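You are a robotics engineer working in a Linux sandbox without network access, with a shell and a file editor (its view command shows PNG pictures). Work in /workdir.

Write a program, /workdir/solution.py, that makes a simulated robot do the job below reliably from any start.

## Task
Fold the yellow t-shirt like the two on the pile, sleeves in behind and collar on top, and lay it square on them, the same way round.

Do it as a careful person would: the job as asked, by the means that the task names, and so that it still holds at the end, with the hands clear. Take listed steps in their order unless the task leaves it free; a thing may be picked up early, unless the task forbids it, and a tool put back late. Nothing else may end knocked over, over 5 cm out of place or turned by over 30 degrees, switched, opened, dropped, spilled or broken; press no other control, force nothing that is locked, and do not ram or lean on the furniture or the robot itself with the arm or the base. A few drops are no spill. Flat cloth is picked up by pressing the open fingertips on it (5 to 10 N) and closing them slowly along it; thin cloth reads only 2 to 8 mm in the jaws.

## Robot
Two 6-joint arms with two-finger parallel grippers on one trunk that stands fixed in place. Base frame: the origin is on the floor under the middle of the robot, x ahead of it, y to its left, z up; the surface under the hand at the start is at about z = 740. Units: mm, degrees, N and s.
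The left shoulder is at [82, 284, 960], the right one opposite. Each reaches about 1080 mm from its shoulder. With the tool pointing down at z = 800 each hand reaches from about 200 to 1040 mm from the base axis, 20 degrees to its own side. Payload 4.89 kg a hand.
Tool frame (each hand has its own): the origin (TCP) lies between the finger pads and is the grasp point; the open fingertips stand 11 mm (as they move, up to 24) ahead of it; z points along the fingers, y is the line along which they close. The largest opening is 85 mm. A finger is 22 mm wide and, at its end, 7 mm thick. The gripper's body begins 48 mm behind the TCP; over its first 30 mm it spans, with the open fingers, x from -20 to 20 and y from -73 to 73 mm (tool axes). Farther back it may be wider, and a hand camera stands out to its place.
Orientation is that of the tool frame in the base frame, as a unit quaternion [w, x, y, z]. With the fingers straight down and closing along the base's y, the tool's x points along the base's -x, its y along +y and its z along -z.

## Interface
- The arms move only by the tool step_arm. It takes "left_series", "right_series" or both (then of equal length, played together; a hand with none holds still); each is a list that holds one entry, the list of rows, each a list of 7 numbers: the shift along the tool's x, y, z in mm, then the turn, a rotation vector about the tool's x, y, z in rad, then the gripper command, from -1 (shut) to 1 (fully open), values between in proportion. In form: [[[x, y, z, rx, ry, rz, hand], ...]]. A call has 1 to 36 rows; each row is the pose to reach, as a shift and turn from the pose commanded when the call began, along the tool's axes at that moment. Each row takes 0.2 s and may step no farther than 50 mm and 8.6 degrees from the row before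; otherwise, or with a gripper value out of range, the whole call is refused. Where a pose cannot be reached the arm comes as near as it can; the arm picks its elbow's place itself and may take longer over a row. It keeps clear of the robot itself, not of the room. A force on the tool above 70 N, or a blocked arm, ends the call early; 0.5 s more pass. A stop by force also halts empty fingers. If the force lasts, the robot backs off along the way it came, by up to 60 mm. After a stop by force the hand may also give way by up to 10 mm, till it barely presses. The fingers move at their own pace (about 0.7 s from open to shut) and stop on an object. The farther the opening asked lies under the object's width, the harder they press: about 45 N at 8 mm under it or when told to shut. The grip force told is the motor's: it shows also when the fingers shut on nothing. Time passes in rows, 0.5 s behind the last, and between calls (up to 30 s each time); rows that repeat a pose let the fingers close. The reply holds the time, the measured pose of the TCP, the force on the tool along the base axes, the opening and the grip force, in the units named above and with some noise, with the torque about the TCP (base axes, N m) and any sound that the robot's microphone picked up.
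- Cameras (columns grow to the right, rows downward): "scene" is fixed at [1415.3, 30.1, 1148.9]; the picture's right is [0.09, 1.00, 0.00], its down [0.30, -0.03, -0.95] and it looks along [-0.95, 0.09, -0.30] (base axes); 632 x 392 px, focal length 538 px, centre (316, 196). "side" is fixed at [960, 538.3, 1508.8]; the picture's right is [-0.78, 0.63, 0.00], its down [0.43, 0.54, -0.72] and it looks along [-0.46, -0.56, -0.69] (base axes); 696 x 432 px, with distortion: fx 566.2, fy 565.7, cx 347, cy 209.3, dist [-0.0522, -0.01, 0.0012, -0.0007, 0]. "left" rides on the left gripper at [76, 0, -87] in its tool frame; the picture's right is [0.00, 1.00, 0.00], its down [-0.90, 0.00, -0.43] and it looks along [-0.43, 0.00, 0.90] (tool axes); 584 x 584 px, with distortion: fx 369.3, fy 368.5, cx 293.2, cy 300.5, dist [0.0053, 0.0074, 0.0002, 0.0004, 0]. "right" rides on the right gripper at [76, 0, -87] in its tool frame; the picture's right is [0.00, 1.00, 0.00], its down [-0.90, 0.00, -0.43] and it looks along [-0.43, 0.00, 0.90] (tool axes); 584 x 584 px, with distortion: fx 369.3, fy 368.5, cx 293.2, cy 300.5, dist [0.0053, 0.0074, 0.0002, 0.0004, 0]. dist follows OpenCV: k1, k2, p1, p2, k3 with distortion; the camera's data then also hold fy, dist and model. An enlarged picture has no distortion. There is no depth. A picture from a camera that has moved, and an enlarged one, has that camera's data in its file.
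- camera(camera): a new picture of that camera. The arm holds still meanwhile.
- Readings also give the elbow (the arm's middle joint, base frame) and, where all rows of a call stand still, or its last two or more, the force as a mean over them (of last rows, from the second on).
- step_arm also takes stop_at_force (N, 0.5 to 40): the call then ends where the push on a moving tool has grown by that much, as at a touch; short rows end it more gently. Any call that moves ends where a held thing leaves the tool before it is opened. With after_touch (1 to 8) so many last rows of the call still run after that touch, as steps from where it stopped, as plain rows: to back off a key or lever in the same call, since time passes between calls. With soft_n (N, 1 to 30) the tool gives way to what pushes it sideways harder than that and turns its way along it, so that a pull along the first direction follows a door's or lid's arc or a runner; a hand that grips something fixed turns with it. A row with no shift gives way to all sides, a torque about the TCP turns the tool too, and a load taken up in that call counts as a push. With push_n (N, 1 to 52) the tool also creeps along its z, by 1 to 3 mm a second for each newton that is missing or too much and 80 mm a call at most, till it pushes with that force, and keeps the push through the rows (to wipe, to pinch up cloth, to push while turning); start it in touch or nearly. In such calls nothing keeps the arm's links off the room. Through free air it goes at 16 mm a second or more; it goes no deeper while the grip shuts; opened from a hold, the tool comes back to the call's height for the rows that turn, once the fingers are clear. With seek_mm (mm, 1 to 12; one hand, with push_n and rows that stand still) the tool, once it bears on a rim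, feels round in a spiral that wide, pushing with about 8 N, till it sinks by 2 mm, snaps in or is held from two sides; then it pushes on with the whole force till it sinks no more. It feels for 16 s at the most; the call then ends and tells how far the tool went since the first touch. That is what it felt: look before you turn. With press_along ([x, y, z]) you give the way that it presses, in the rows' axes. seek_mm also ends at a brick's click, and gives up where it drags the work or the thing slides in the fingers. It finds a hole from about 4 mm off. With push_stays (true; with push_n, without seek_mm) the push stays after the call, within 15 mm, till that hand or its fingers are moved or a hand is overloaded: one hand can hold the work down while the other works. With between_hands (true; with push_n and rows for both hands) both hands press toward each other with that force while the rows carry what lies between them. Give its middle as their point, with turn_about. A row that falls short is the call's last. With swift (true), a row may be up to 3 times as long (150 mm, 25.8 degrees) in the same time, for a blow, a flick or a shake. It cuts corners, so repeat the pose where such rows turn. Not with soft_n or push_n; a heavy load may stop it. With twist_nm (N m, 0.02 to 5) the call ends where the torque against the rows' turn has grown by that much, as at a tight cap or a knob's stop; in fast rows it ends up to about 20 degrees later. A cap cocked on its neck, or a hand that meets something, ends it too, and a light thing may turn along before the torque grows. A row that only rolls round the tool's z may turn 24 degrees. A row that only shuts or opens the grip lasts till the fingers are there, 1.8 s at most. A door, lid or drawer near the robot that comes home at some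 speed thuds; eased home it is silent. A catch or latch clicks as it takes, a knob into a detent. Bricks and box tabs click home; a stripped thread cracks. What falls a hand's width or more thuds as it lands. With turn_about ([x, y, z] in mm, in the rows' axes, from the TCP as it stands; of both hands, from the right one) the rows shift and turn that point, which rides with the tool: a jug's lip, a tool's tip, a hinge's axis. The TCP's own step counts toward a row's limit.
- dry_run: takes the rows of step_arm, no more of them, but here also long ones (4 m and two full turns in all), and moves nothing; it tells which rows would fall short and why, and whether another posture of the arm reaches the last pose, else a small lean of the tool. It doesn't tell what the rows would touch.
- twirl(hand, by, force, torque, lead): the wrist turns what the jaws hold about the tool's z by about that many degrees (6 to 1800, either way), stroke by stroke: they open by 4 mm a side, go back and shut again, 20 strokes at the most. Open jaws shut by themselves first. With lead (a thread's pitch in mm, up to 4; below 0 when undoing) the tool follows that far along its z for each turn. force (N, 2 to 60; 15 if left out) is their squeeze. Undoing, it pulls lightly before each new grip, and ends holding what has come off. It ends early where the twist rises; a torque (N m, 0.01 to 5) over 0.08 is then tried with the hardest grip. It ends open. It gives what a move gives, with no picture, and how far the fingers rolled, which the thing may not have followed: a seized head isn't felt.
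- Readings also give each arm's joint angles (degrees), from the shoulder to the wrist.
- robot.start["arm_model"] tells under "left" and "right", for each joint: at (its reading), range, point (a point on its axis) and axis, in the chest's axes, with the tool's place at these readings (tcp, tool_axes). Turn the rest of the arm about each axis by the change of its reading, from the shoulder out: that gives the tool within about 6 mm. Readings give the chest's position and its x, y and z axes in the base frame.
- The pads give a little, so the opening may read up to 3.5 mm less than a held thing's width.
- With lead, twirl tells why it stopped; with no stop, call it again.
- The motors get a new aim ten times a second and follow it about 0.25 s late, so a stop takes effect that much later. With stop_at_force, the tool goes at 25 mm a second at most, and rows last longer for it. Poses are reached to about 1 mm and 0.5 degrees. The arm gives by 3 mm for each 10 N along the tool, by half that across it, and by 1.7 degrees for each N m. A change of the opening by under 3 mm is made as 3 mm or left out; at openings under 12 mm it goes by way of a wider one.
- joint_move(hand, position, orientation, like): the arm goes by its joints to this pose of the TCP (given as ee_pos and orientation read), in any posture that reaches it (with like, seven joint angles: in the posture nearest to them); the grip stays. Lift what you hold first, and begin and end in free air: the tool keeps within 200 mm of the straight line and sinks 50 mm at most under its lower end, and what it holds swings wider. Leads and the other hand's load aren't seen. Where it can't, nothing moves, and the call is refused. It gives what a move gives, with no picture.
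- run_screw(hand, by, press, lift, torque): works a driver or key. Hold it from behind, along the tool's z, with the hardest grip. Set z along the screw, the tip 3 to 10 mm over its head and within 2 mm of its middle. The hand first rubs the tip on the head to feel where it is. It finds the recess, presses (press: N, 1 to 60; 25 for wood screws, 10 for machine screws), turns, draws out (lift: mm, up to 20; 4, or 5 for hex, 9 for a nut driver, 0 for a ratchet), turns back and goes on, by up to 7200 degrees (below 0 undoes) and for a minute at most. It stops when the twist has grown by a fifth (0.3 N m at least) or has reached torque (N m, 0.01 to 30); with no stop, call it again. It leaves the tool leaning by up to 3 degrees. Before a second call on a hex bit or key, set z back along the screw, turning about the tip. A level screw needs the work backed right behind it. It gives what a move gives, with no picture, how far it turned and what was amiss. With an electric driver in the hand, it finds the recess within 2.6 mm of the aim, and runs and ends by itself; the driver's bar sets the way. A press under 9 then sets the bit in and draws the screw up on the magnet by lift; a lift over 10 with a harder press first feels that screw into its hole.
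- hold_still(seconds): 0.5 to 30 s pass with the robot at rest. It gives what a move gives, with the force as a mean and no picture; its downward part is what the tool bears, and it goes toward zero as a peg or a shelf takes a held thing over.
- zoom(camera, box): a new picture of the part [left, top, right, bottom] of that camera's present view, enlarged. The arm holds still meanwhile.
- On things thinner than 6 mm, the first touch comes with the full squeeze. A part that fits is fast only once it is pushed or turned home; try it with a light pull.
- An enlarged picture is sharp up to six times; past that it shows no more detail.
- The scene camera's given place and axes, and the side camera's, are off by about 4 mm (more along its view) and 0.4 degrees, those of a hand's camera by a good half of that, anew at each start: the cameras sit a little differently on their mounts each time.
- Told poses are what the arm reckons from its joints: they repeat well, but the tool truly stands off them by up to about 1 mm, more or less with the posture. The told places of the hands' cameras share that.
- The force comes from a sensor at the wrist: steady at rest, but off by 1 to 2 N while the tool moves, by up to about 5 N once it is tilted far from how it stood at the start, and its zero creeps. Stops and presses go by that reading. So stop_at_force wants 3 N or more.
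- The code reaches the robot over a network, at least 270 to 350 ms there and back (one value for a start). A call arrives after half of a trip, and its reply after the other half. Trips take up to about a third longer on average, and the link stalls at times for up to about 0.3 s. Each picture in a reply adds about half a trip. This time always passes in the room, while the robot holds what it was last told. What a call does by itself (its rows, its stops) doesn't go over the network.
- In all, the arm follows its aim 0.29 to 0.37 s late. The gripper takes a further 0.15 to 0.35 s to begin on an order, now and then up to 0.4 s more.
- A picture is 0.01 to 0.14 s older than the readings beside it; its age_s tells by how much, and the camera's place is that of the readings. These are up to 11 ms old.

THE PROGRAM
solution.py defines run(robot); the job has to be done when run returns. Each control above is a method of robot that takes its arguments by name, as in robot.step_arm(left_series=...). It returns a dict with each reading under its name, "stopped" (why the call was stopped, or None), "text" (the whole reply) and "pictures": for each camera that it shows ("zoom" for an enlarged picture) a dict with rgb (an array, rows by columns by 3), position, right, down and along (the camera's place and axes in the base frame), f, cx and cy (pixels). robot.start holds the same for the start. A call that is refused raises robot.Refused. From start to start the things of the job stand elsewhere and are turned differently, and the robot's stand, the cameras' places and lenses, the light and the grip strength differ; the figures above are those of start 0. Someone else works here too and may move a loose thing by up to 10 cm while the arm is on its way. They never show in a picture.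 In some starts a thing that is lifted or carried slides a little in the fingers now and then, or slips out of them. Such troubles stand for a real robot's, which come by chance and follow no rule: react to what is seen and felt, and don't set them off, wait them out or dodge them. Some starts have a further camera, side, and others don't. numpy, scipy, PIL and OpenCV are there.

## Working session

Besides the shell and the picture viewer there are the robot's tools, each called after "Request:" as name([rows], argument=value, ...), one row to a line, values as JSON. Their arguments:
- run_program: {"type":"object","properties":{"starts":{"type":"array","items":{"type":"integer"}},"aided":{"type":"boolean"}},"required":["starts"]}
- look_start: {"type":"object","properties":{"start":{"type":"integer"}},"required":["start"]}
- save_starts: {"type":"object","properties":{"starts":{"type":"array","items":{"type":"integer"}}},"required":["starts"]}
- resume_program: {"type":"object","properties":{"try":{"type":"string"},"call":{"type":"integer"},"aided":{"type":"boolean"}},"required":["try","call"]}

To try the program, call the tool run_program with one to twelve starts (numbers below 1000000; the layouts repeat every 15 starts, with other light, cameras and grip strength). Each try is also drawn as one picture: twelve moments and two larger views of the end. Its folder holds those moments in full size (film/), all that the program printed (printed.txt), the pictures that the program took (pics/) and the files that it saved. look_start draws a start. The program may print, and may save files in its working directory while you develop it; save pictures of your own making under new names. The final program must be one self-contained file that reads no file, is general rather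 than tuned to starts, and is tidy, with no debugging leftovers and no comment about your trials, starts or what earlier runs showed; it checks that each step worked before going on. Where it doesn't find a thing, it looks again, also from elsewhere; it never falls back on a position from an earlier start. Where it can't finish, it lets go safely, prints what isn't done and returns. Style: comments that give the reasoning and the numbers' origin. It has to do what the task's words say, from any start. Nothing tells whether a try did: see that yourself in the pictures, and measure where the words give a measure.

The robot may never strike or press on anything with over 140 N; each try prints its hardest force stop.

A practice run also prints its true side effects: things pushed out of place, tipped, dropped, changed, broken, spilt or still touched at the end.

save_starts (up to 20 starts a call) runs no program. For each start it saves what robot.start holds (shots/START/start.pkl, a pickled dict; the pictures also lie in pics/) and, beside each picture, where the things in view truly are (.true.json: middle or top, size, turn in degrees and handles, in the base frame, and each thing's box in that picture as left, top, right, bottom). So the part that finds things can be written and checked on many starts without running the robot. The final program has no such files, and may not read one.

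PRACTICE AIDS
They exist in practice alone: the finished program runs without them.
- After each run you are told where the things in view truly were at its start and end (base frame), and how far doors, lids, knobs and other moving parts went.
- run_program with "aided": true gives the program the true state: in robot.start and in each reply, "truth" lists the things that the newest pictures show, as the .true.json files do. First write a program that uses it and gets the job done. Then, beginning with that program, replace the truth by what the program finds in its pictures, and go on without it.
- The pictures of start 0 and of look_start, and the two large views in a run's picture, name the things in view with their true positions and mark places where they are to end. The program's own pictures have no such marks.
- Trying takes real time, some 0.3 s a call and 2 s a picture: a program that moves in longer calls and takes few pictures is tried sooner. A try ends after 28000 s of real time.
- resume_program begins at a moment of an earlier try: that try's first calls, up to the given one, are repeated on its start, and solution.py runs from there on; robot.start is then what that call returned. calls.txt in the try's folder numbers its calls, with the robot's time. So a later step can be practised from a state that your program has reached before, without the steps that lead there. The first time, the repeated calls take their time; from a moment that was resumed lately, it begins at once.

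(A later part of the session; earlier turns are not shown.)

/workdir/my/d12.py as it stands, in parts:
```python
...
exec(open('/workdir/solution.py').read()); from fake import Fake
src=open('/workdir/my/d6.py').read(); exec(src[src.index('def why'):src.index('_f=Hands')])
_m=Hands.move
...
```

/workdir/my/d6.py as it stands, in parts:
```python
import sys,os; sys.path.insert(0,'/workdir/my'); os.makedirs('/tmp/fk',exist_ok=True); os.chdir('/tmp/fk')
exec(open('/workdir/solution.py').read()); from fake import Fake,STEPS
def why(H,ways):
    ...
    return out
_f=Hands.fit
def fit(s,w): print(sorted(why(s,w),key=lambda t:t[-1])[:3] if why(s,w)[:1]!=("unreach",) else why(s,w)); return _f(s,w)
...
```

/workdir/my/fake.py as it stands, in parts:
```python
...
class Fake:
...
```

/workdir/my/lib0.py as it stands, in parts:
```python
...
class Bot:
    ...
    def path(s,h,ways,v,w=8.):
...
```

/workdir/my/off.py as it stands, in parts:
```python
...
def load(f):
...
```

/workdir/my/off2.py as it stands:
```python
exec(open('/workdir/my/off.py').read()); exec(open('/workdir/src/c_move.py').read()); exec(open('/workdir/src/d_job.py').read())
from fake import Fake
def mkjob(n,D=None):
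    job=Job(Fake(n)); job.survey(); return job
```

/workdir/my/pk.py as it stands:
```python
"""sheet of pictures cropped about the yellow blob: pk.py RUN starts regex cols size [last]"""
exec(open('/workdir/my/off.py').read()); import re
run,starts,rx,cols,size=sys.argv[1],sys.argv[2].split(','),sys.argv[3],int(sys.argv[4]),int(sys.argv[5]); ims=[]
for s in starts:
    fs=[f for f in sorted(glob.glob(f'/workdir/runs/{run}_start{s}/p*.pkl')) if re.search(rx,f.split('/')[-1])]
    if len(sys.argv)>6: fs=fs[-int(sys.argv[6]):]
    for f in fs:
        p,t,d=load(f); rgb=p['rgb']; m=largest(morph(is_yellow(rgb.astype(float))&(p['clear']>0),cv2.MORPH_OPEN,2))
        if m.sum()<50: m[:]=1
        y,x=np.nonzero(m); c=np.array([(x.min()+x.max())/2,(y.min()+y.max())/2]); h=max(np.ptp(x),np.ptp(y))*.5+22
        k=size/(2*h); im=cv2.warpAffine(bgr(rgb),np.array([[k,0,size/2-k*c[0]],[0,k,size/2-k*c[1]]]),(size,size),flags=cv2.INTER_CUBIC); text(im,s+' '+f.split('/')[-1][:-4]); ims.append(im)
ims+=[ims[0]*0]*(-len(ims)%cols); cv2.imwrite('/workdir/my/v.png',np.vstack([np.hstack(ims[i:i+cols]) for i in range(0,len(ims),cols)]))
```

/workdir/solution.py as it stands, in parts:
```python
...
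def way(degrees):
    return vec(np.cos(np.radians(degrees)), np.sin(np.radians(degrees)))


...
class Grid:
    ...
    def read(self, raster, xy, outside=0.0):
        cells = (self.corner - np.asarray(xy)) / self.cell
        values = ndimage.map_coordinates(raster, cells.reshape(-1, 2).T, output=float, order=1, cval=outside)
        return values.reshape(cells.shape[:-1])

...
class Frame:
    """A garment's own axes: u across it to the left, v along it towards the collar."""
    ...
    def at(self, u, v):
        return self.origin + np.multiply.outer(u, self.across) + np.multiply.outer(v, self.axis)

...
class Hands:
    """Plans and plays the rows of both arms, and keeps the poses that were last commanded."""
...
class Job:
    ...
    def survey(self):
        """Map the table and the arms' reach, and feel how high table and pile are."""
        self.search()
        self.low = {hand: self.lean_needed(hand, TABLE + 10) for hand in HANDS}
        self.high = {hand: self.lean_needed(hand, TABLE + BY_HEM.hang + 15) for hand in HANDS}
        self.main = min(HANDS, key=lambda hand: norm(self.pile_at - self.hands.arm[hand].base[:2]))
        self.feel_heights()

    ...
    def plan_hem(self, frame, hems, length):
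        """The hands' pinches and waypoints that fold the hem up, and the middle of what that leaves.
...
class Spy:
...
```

View /workdir/my/v.png

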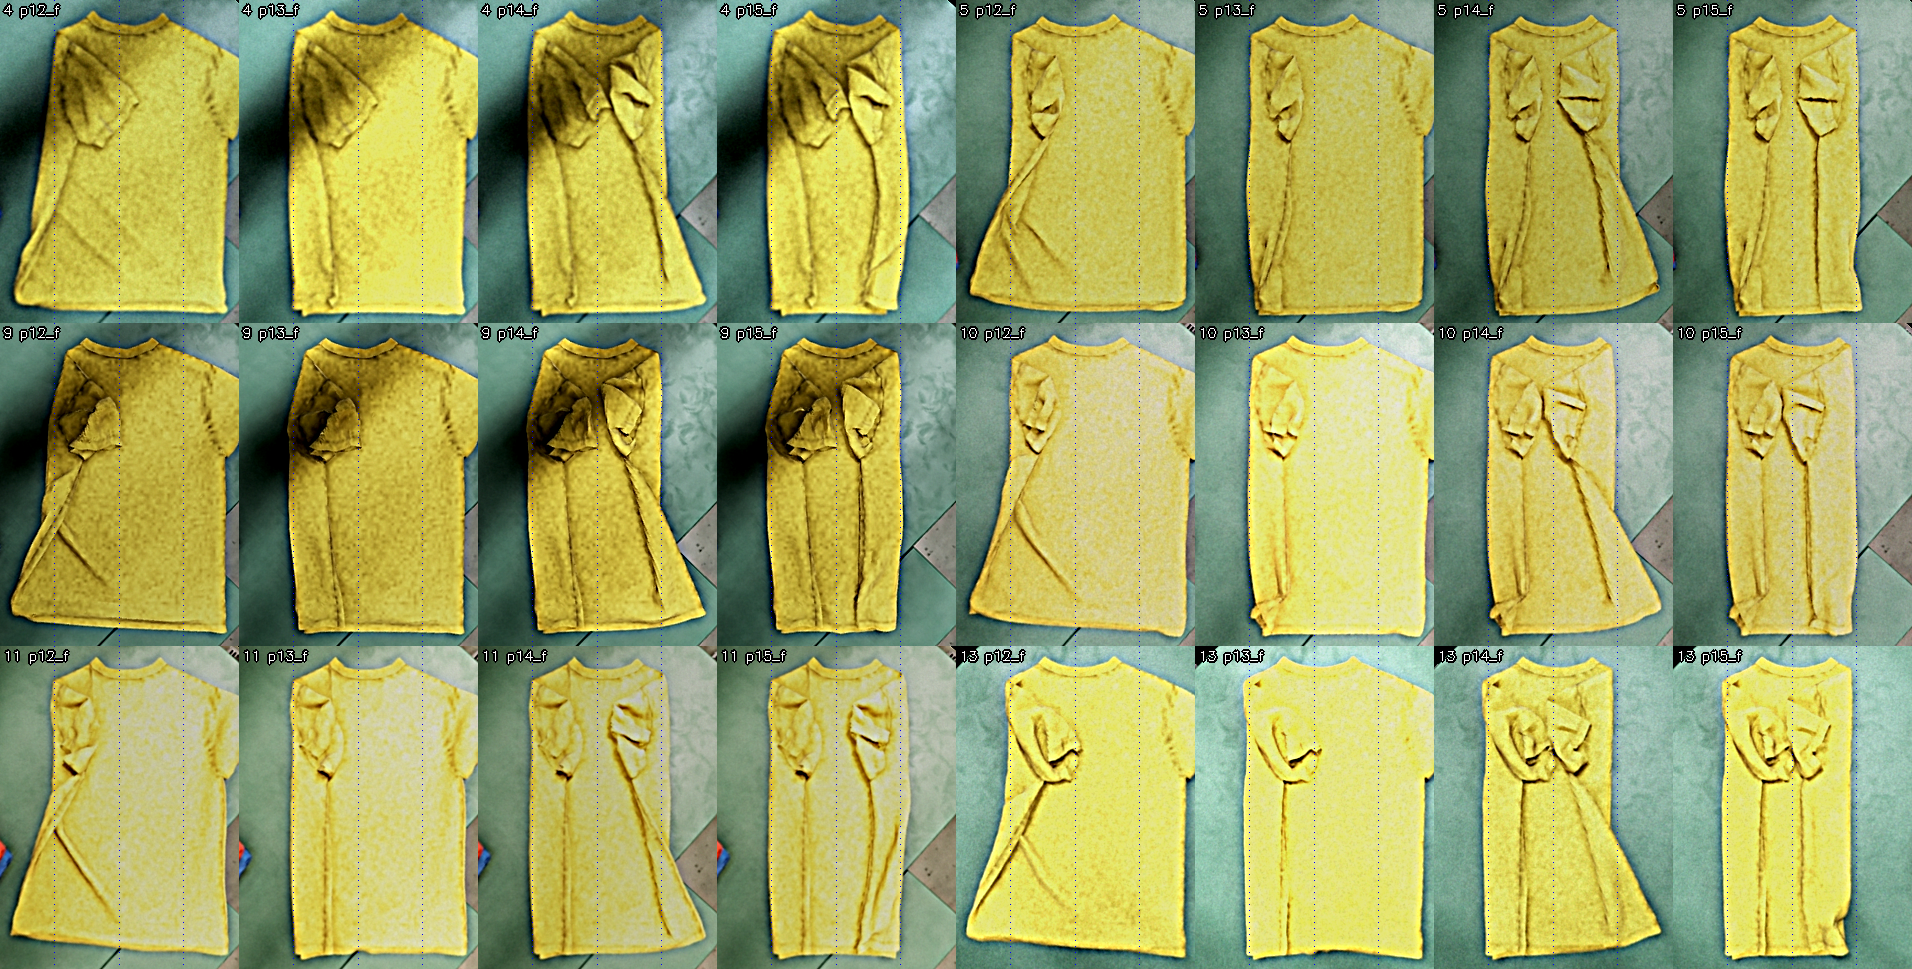

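```bash
cd /workdir; cat my/d11.py; cat my/res2.py; cat > my/d15.py <<'EOF'
import sys,os; sys.path.insert(0,'/workdir/my'); os.makedirs('/tmp/fk',exist_ok=True); os.chdir('/tmp/fk')
exec(open('/workdir/solution.py').read()); from fake import Fake
src=open('/workdir/my/d6.py').read(); exec(src[src.index('def why'):src.index('_f=Hands')])
job=Job(Spy(Fake(8),999)); job.survey()
_f=Hands.fit
def fit(s,w):
    r=_f(s,w)
    if not r and len(w['left'])<14: y=why(s,w); print(np.round(w['left'][0][:2]),w['left'][0][4:6].round(),sorted(y,key=lambda t:t[-1])[:2] if y[:1]!=("unreach",) else y)
    return r
Hands.fit=fit
M=Frame((548.4,-310.7),way(-132.6)); L=441.6
print(job.plan_hem(Frame(M.at(0,-L/2),M.axis),(0,0),L) is not None)
EOF
python my/d15.py | awk 'NR%5==1' | cut -c1-150 | head -30
```

```text
"""plan the hem lay for each layout from a nominal first lay; plot"""
exec(open('/workdir/my/off2.py').read()); import time
ims=[]
for n in map(int,sys.argv[1].split(',')):
    job=mkjob(n); H=job.hands; t=time.time()
    _,e,h=job.places_to_lay(BY_ENDS)[0]; F=Frame(e-290*way(h),way(h))
    H.look(lift(F.at(0,150),740),620,hands=job.by_reach(F.at(0,150)))
    l,r=(edge_grip(F.at(s*140,0),F.axis,26,14) for s in(1,-1))
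    p=job.plan_lay((l,r.reversed()),BY_HEM,bearing(F.axis)+180)
    g=Grid(vec(650,-300),vec(480,600),3.); im=np.zeros(g.shape+(3,),np.uint8)+60; im[job.room.read(job.table,g.xy)>0]=(140,170,130)
    def poly(F,pts,c): cv2.polylines(im,[np.array([px(g,F.at(u,v)) for u,v in pts])],True,c,1)
    R=[(-95,-114),(95,-114),(95,114),(-95,114)]; poly(job.pile.frame,R,(0,0,255)); msg=f'{n} '
    if p:
        G=Frame(p[2]+15*way(p[3]),-way(p[3])); poly(G,[(155,0),(158,240),(210,310),(170,370),(55,418),(-55,418),(-170,370),(-210,310),(-158,240),(-155,0)],(0,255,255))
        q=job.plan_hem(G,(0,0),425); cost=[c for c,e,h in job.places_to_lay(BY_HEM,bearing(F.axis)+180) if h==p[3] and norm(e-p[2])<1][0]; msg+=f'{p[2].tolist()} {p[3]} c={cost:.0f} '
        if q:
            K=Frame(q[2],G.axis); poly(K,R,(0,140,255)); u,v=np.meshgrid(np.linspace(-95,95,5),np.linspace(-114,114,5)); pl=job.places_for_pile(K.at(u.ravel(),v.ravel())); msg+=f'{job.used} '
            if pl: poly(Frame(pl[0][1],job.pile.frame.axis),R,(255,0,0)); msg+=str(np.round(job.pile.frame.own(np.array(pl[0]))).tolist())+' lean %.0f'%job.coarse.read(job.low['left'],Frame(pl[0][1],job.pile.frame.axis).at(70,65),500)
    print(msg,'%.1fs'%(time.time()-t)); text(im,msg[:26]); ims.append(im)
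ims+=[ims[0]*0]*(-len(ims)%4); cv2.imwrite('/workdir/my/v.png',np.vstack([np.hstack(ims[i:i+4]) for i in range(0,len(ims),4)]))

# ======================= resume from a finished strip of run 011
EDGE={0:(80,255),1:(-370,265),2:(-70,215),3:(-170,300),4:(-220,260),5:(30,200),7:(330,210),8:(-170,290),9:(-230,295),10:(20,200),11:(30,205),12:(-120,245),13:(330,200),14:(40,205)}
R11={0:((492,-409),-173,(833.2,-187.1),-2.8,782.0,740.1),4:((550,-352),-140.5,(826.3,-519.7),3.2,780.7,739.4),10:((495,-118),-140,(764.8,-288.2),-3.8,781.7,739.7),14:((502,-119),-138,(774,-283.8),18.6,780.6,739.4),
     2:((485,-208),-141,(740.2,-362.6),.6,781.5,739.5),3:((508,-433),-172,(874.8,-488.7),20.7,781.1,739.5),8:((551,-314),-134,(805.2,-480.7),-14,780.7,739.4)}
def resume11(robot,sid,limit=2000):
    at,ax,pa,pb,top,level=R11[sid]; spy,job=resumed(robot,level,pa,top,at,limit)
    job.room=Grid(vec(650,-100),vec(600,1100),5.0); ye,xe=EDGE[sid]; x,y=np.moveaxis(job.room.xy,-1,0)
    job.table=job.room.depth((x>xe)&(x<xe+820)&(y>ye-1200)&(y<ye+130*(x>xe+270)))
    P=Pile.__new__(Pile); P.frame=Frame(pa,way(pb)); P.width,P.length,P.top=180.,219.,top; job.pile=P
    job.hands.ground=lambda xy: np.where(job.pile.distance(xy)<20,job.pile.top,job.level)
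    return spy,job,way(ax)
def who(robot):
    r=robot.camera(camera='scene'); p=r['pictures']['scene']; CAMS['scene']=p
    return min(IDS.items(),key=lambda kv:np.linalg.norm(np.array(kv[0])-p['position']))[1]
[ 629. -120.] [ 5. -5.] ('unreach', [('left', []), ('right', [5, 9])])
[ 629. -120.] [10. -9.] ('unreach', [('left', []), ('right', [6, 7])])
[ 629. -120.] [ 15. -14.] [('Lhand', 8, -74), ('wrist', 'upper', 8, -49)]
[656. -90.] [ 21. -19.] ('unreach', [('left', []), ('right', [5, 9])])
[656. -90.] [ 5. -5.] [('flange', 'wrist', 8, -6), ('wrist', 'wrist', 8, -4)]
[683. -61.] [10. -9.] ('unreach', [('left', []), ('right', [6, 7, 8])])
[683. -61.] [ 15. -14.] ('unreach', [('left', []), ('right', [6, 7])])
```

```bash
cd /workdir; python my/d15.py | tail -3 | cut -c1-150; grep -B7 'MISHAP the hem' runs/013_start8/log.txt | cut -c1-200; rm -f my/v.png;  python my/pk.py 013 8 'p1[5-9]|p2' 6 300
```

```text
[683. -61.] [ 21. -19.] ('unreach', [('left', []), ('right', [6, 7, 8])])
[683. -61.] [ 5. -5.] [('flange', 'wrist', 8, -2), ('wrist', 'wrist', 8, 0)]
True
pic p15_f #66 {'own_corners': [[646.0, -125.0, 763.0], [709.0, -185.0, 749.0], [530.0, -409.0, 769.0], [451.0, -337.0, 761.0]], 'neck': [403.0, -455.0, 742.0], 'top_z': 784.0, 'lies_open': 0.53}
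fold_sides [548.4, -310.7] -132.6 187.5 441.6
t=194.5 #67 real=44 | l33 [622, -121, 770] F=[1.2, 0.6, 6.4] w=1.6 | r33 [739, -218, 768] F=[1.0, 1.2, 7.0] w=1.6 
t=202.2 #68 real=61 | l29 [414, -345, 872] F=[0.2, -0.2, -0.3] w=22.0 | r29 [532, -443, 870] F=[0.0, -0.5, 0.5] w=21.6 
t=206.2 #69 real=5 | l14 [419, 220, 1144] F=[-0.3, -0.5, 0.4] w=22.0 | r14 [532, -442, 870] F=[0.1, -0.1, 0.8] w=21.6 
t=210.8 #70 real=6 | r18 [582, -330, 1156] F=[0.1, -0.5, 0.6] w=85.2 
pic p16_half #72 {'own_corners': [[737.0, -273.0, 742.0], [553.0, -394.0, 787.0], [573.0, -371.0, 761.0], [495.0, -304.0, 761.0]], 'neck': [452.0, -424.0, 742.0], 'top_z': 802.0, 'lies_open': 0.36}
MISHAP the hem could not be folded up
```

View /workdir/my/v.png

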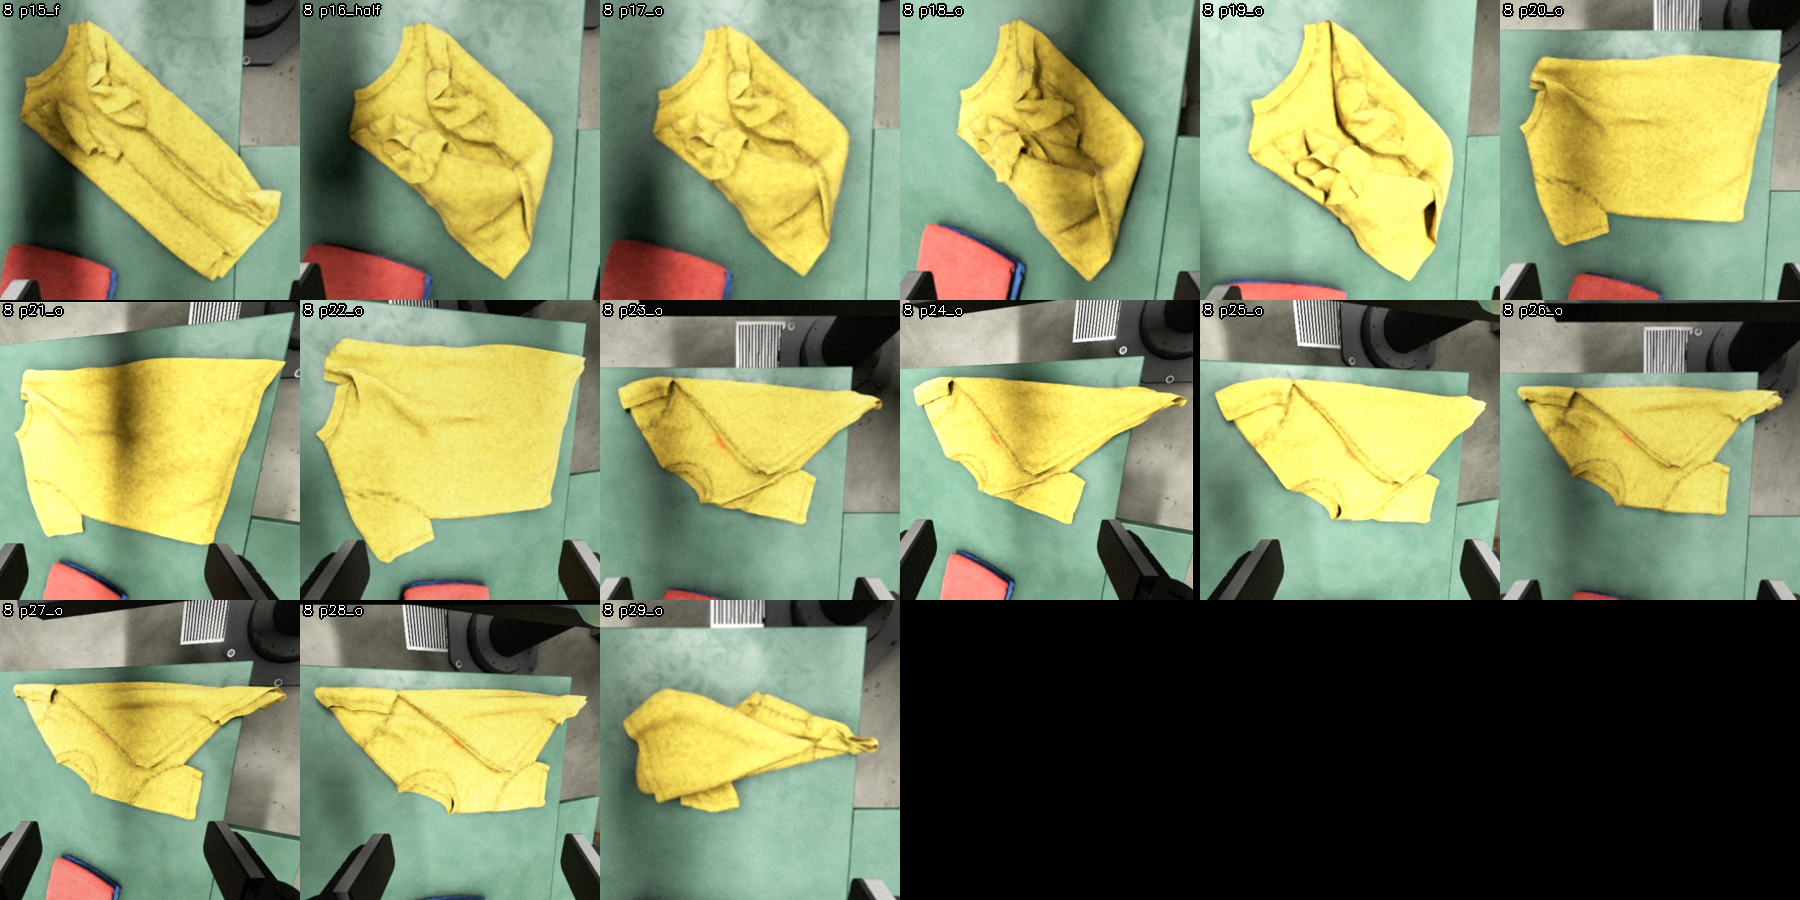

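```bash
cd /workdir; rm -f my/v.png;  python my/pk.py 011 0,2,3,4,5,7,8,9,10,12,13,14 'half|_end' 7 270; grep -n "def fold_hem" -A22 src_v11/d_job.py | head -60
```

```text
420:    def fold_hem(self, cloth, axis):
421-        """Fold the hem up towards the collar, to the pile's length."""
422-        for tries in range(4):
423-            frame, _, length = cloth.oblong(axis)
424-            flap = length - self.pile.length
425-            if flap < 60:
426-                return cloth, frame.axis
427-            if tries < 3:
428-                self.fold(frame.at(0, -length / 2), frame.axis, frame.at(0, 2 * flap - length / 2 - 20), frame.axis,
429-                          24 + 4 * tries, 38)
430-                self.shirt_at = frame.at(0, flap / 2)
431-                cloth = self.see_shirt(480, 15)
432-        raise Mishap("the hem does not stay folded")
433-
434-    # ------------------------------------------------------------ onto the pile
435-
436-    def carry(self, cloth, axis):
437-        """Lift the folded shirt by its fold and lay it on the pile, which turns its front up."""
438-        hands, pile, plans = self.hands, self.pile, []
439-        frame, _, length = cloth.oblong(axis)
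440-        grip, hang = edge_grip(frame.at(0, -length / 2), frame.axis, BITE, 18), length - BITE + 15
441-        ahead, end = -pile.frame.axis, pile.frame.at(0, -length / 2 + GIVE)
442-        for hand, flip, more in itertools.product(HANDS, (0, 180), (0, 360, -360)):
```

View /workdir/my/v.png

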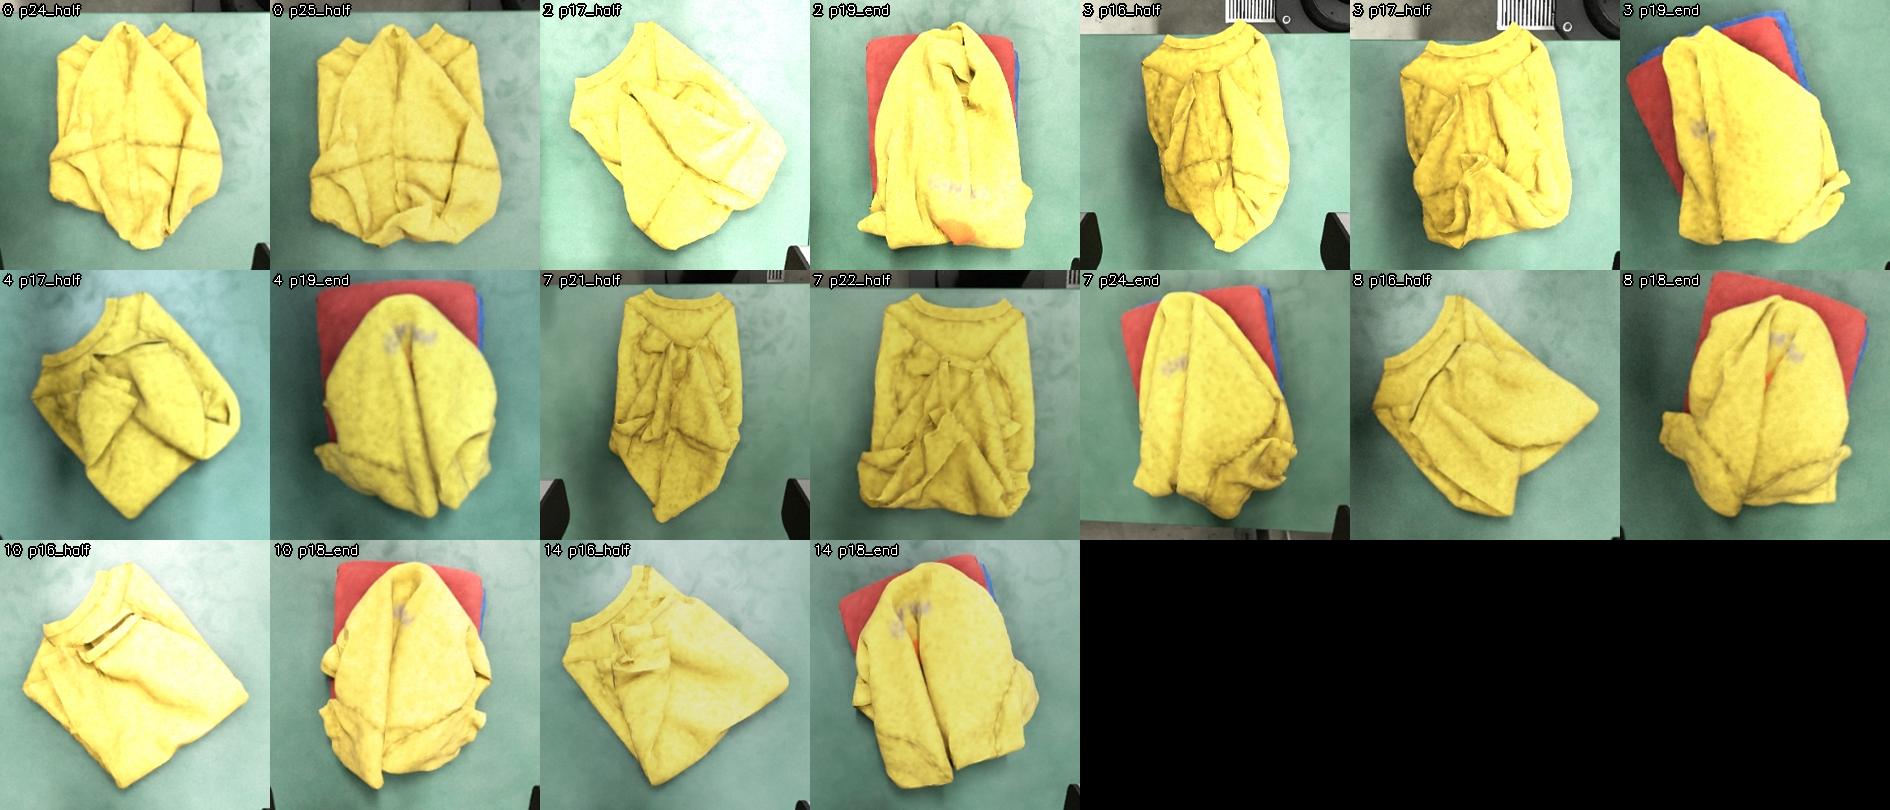

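```bash
cd /workdir; python - <<'EOF'
import cv2,numpy as np,glob,json
rows=[]
for s in (6,21,1):
    ims=[]
    for c in('scene','side','left','right'):
        f=glob.glob(f'shots/{s}/pics/*{c}.png')
        im=cv2.imread(f[0]) if f else np.zeros((392,600,3),'u1')
        ims.append(cv2.resize(im,(int(im.shape[1]*380/im.shape[0]),380)))
    r=np.hstack(ims); rows.append(np.pad(r,((0,0),(0,2000-r.shape[1]),(0,0))))
cv2.imwrite('my/v.png',np.vstack(rows))
import pickle
for s in (6,21,1):
    st=pickle.load(open(f'shots/{s}/start.pkl','rb')); print(s,st['left_ee_pos'],st['right_ee_pos'],st['pictures']['scene']['position'], list(st['pictures']))
    for t in json.load(open(glob.glob(f'shots/{s}/pics/*scene.true.json')[0])): print('  ',{k:t[k] for k in t if k in('name','centre','yaw','size')})
EOF
```

```text
6 [473.2, -26.3, 1105.7] [463.0, -531.1, 1018.5] [1091.   105.4 1087.5] ['scene', 'right', 'left', 'side']
   {}
   {}
21 [382.1, -65.7, 1104.9] [520.1, -617.4, 1051.9] [ 869.5  245.4 1254.2] ['scene', 'right', 'left', 'side']
   {}
   {}
1 [473.7, -27.8, 1105.5] [435.5, -541.6, 1004.7] [1337.5 -500.6 1051.6] ['scene', 'right', 'left', 'side']
   {}
   {}
```

View /workdir/my/v.png

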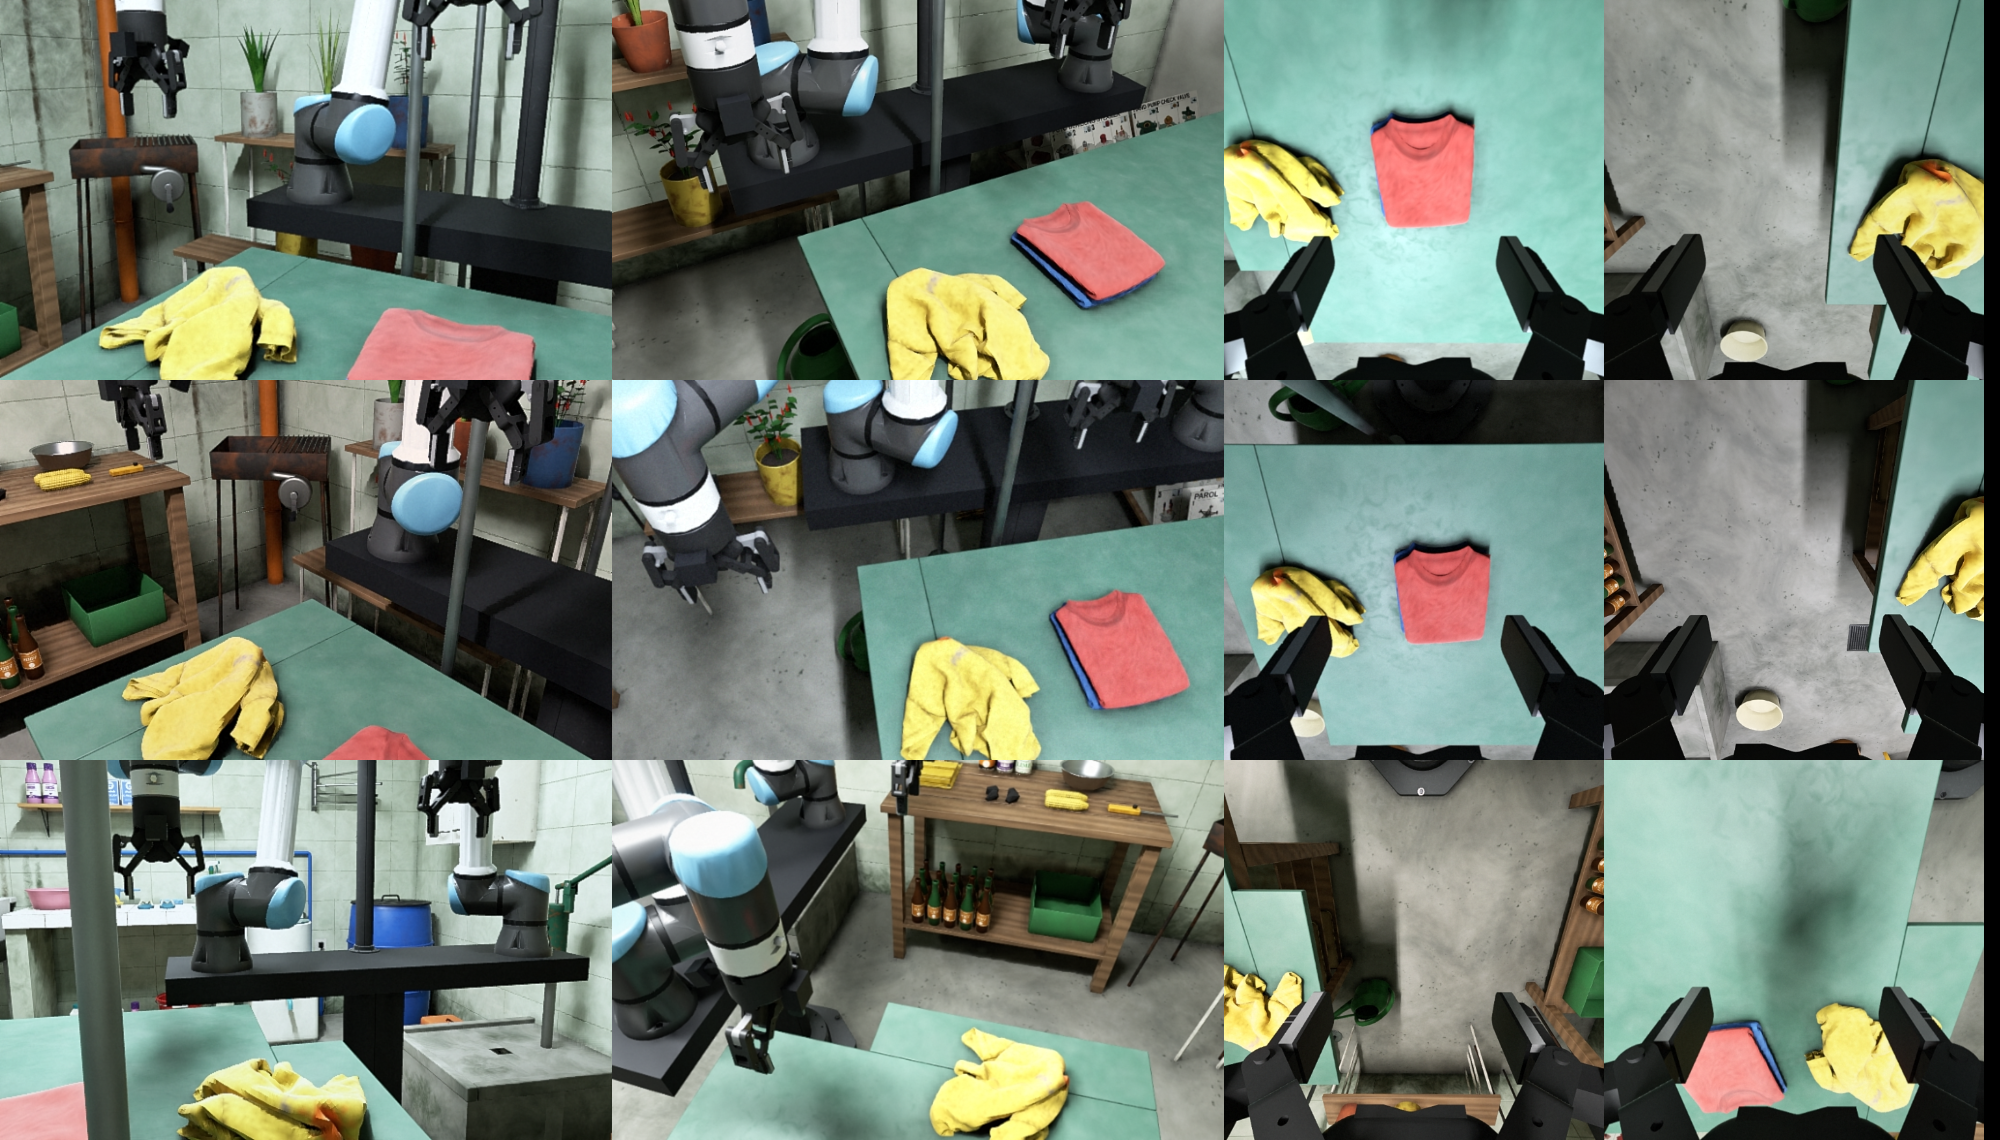

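```bash
cd /workdir; python - <<'EOF'
import pickle,glob
for s in (4,5,9,10,11,13):
    d=pickle.load(open(glob.glob(f'runs/013_start{s}/p*_end.pkl')[0],'rb')); t=d['truth']
    print(s,{k:v for k,v in t.items() if k not in('box','own_corners','name','corners')})
print(d['pile'])
print(t)
EOF
```

```text
4 {'centre': [804.0, -204.0, 797.0], 'top_z': 829.0, 'lies_open': 0.28, 'neck': [914.0, -178.0, 783.0]}
5 {'centre': [776.0, -241.0, 797.0], 'top_z': 820.0, 'lies_open': 0.28, 'neck': [869.0, -287.0, 789.0]}
9 {'centre': [796.0, -215.0, 796.0], 'top_z': 836.0, 'lies_open': 0.26, 'neck': [863.0, -192.0, 819.0]}
10 {'centre': [746.0, -285.0, 797.0], 'top_z': 821.0, 'lies_open': 0.26, 'neck': [844.0, -270.0, 798.0]}
11 {'centre': [734.0, -256.0, 796.0], 'top_z': 818.0, 'lies_open': 0.27, 'neck': [830.0, -236.0, 793.0]}
13 {'centre': [733.0, 55.0, 794.0], 'top_z': 825.0, 'lies_open': 0.28, 'neck': [823.0, 116.0, 794.0]}
{'name': 'folded red t-shirt', 'centre': [749.0, 60.0, 771.0], 'size': [189.0, 229.0, 21.0], 'yaw': -64.0, 'tilt': 0, 'foot_top_z': [761.0, 782.0]}
{'name': 'yellow t-shirt', 'centre': [733.0, 55.0, 794.0], 'corners': [[605.0, 94.0, 793.0], [690.0, -73.0, 795.0], [863.0, 21.0, 791.0], [775.0, 186.0, 775.0]], 'top_z': 825.0, 'own_corners': [[801.0, 141.0, 794.0], [842.0, 53.0, 792.0], [741.0, 45.0, 793.0], [739.0, 113.0, 791.0]], 'lies_open': 0.28, 'neck': [823.0, 116.0, 794.0]}
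```

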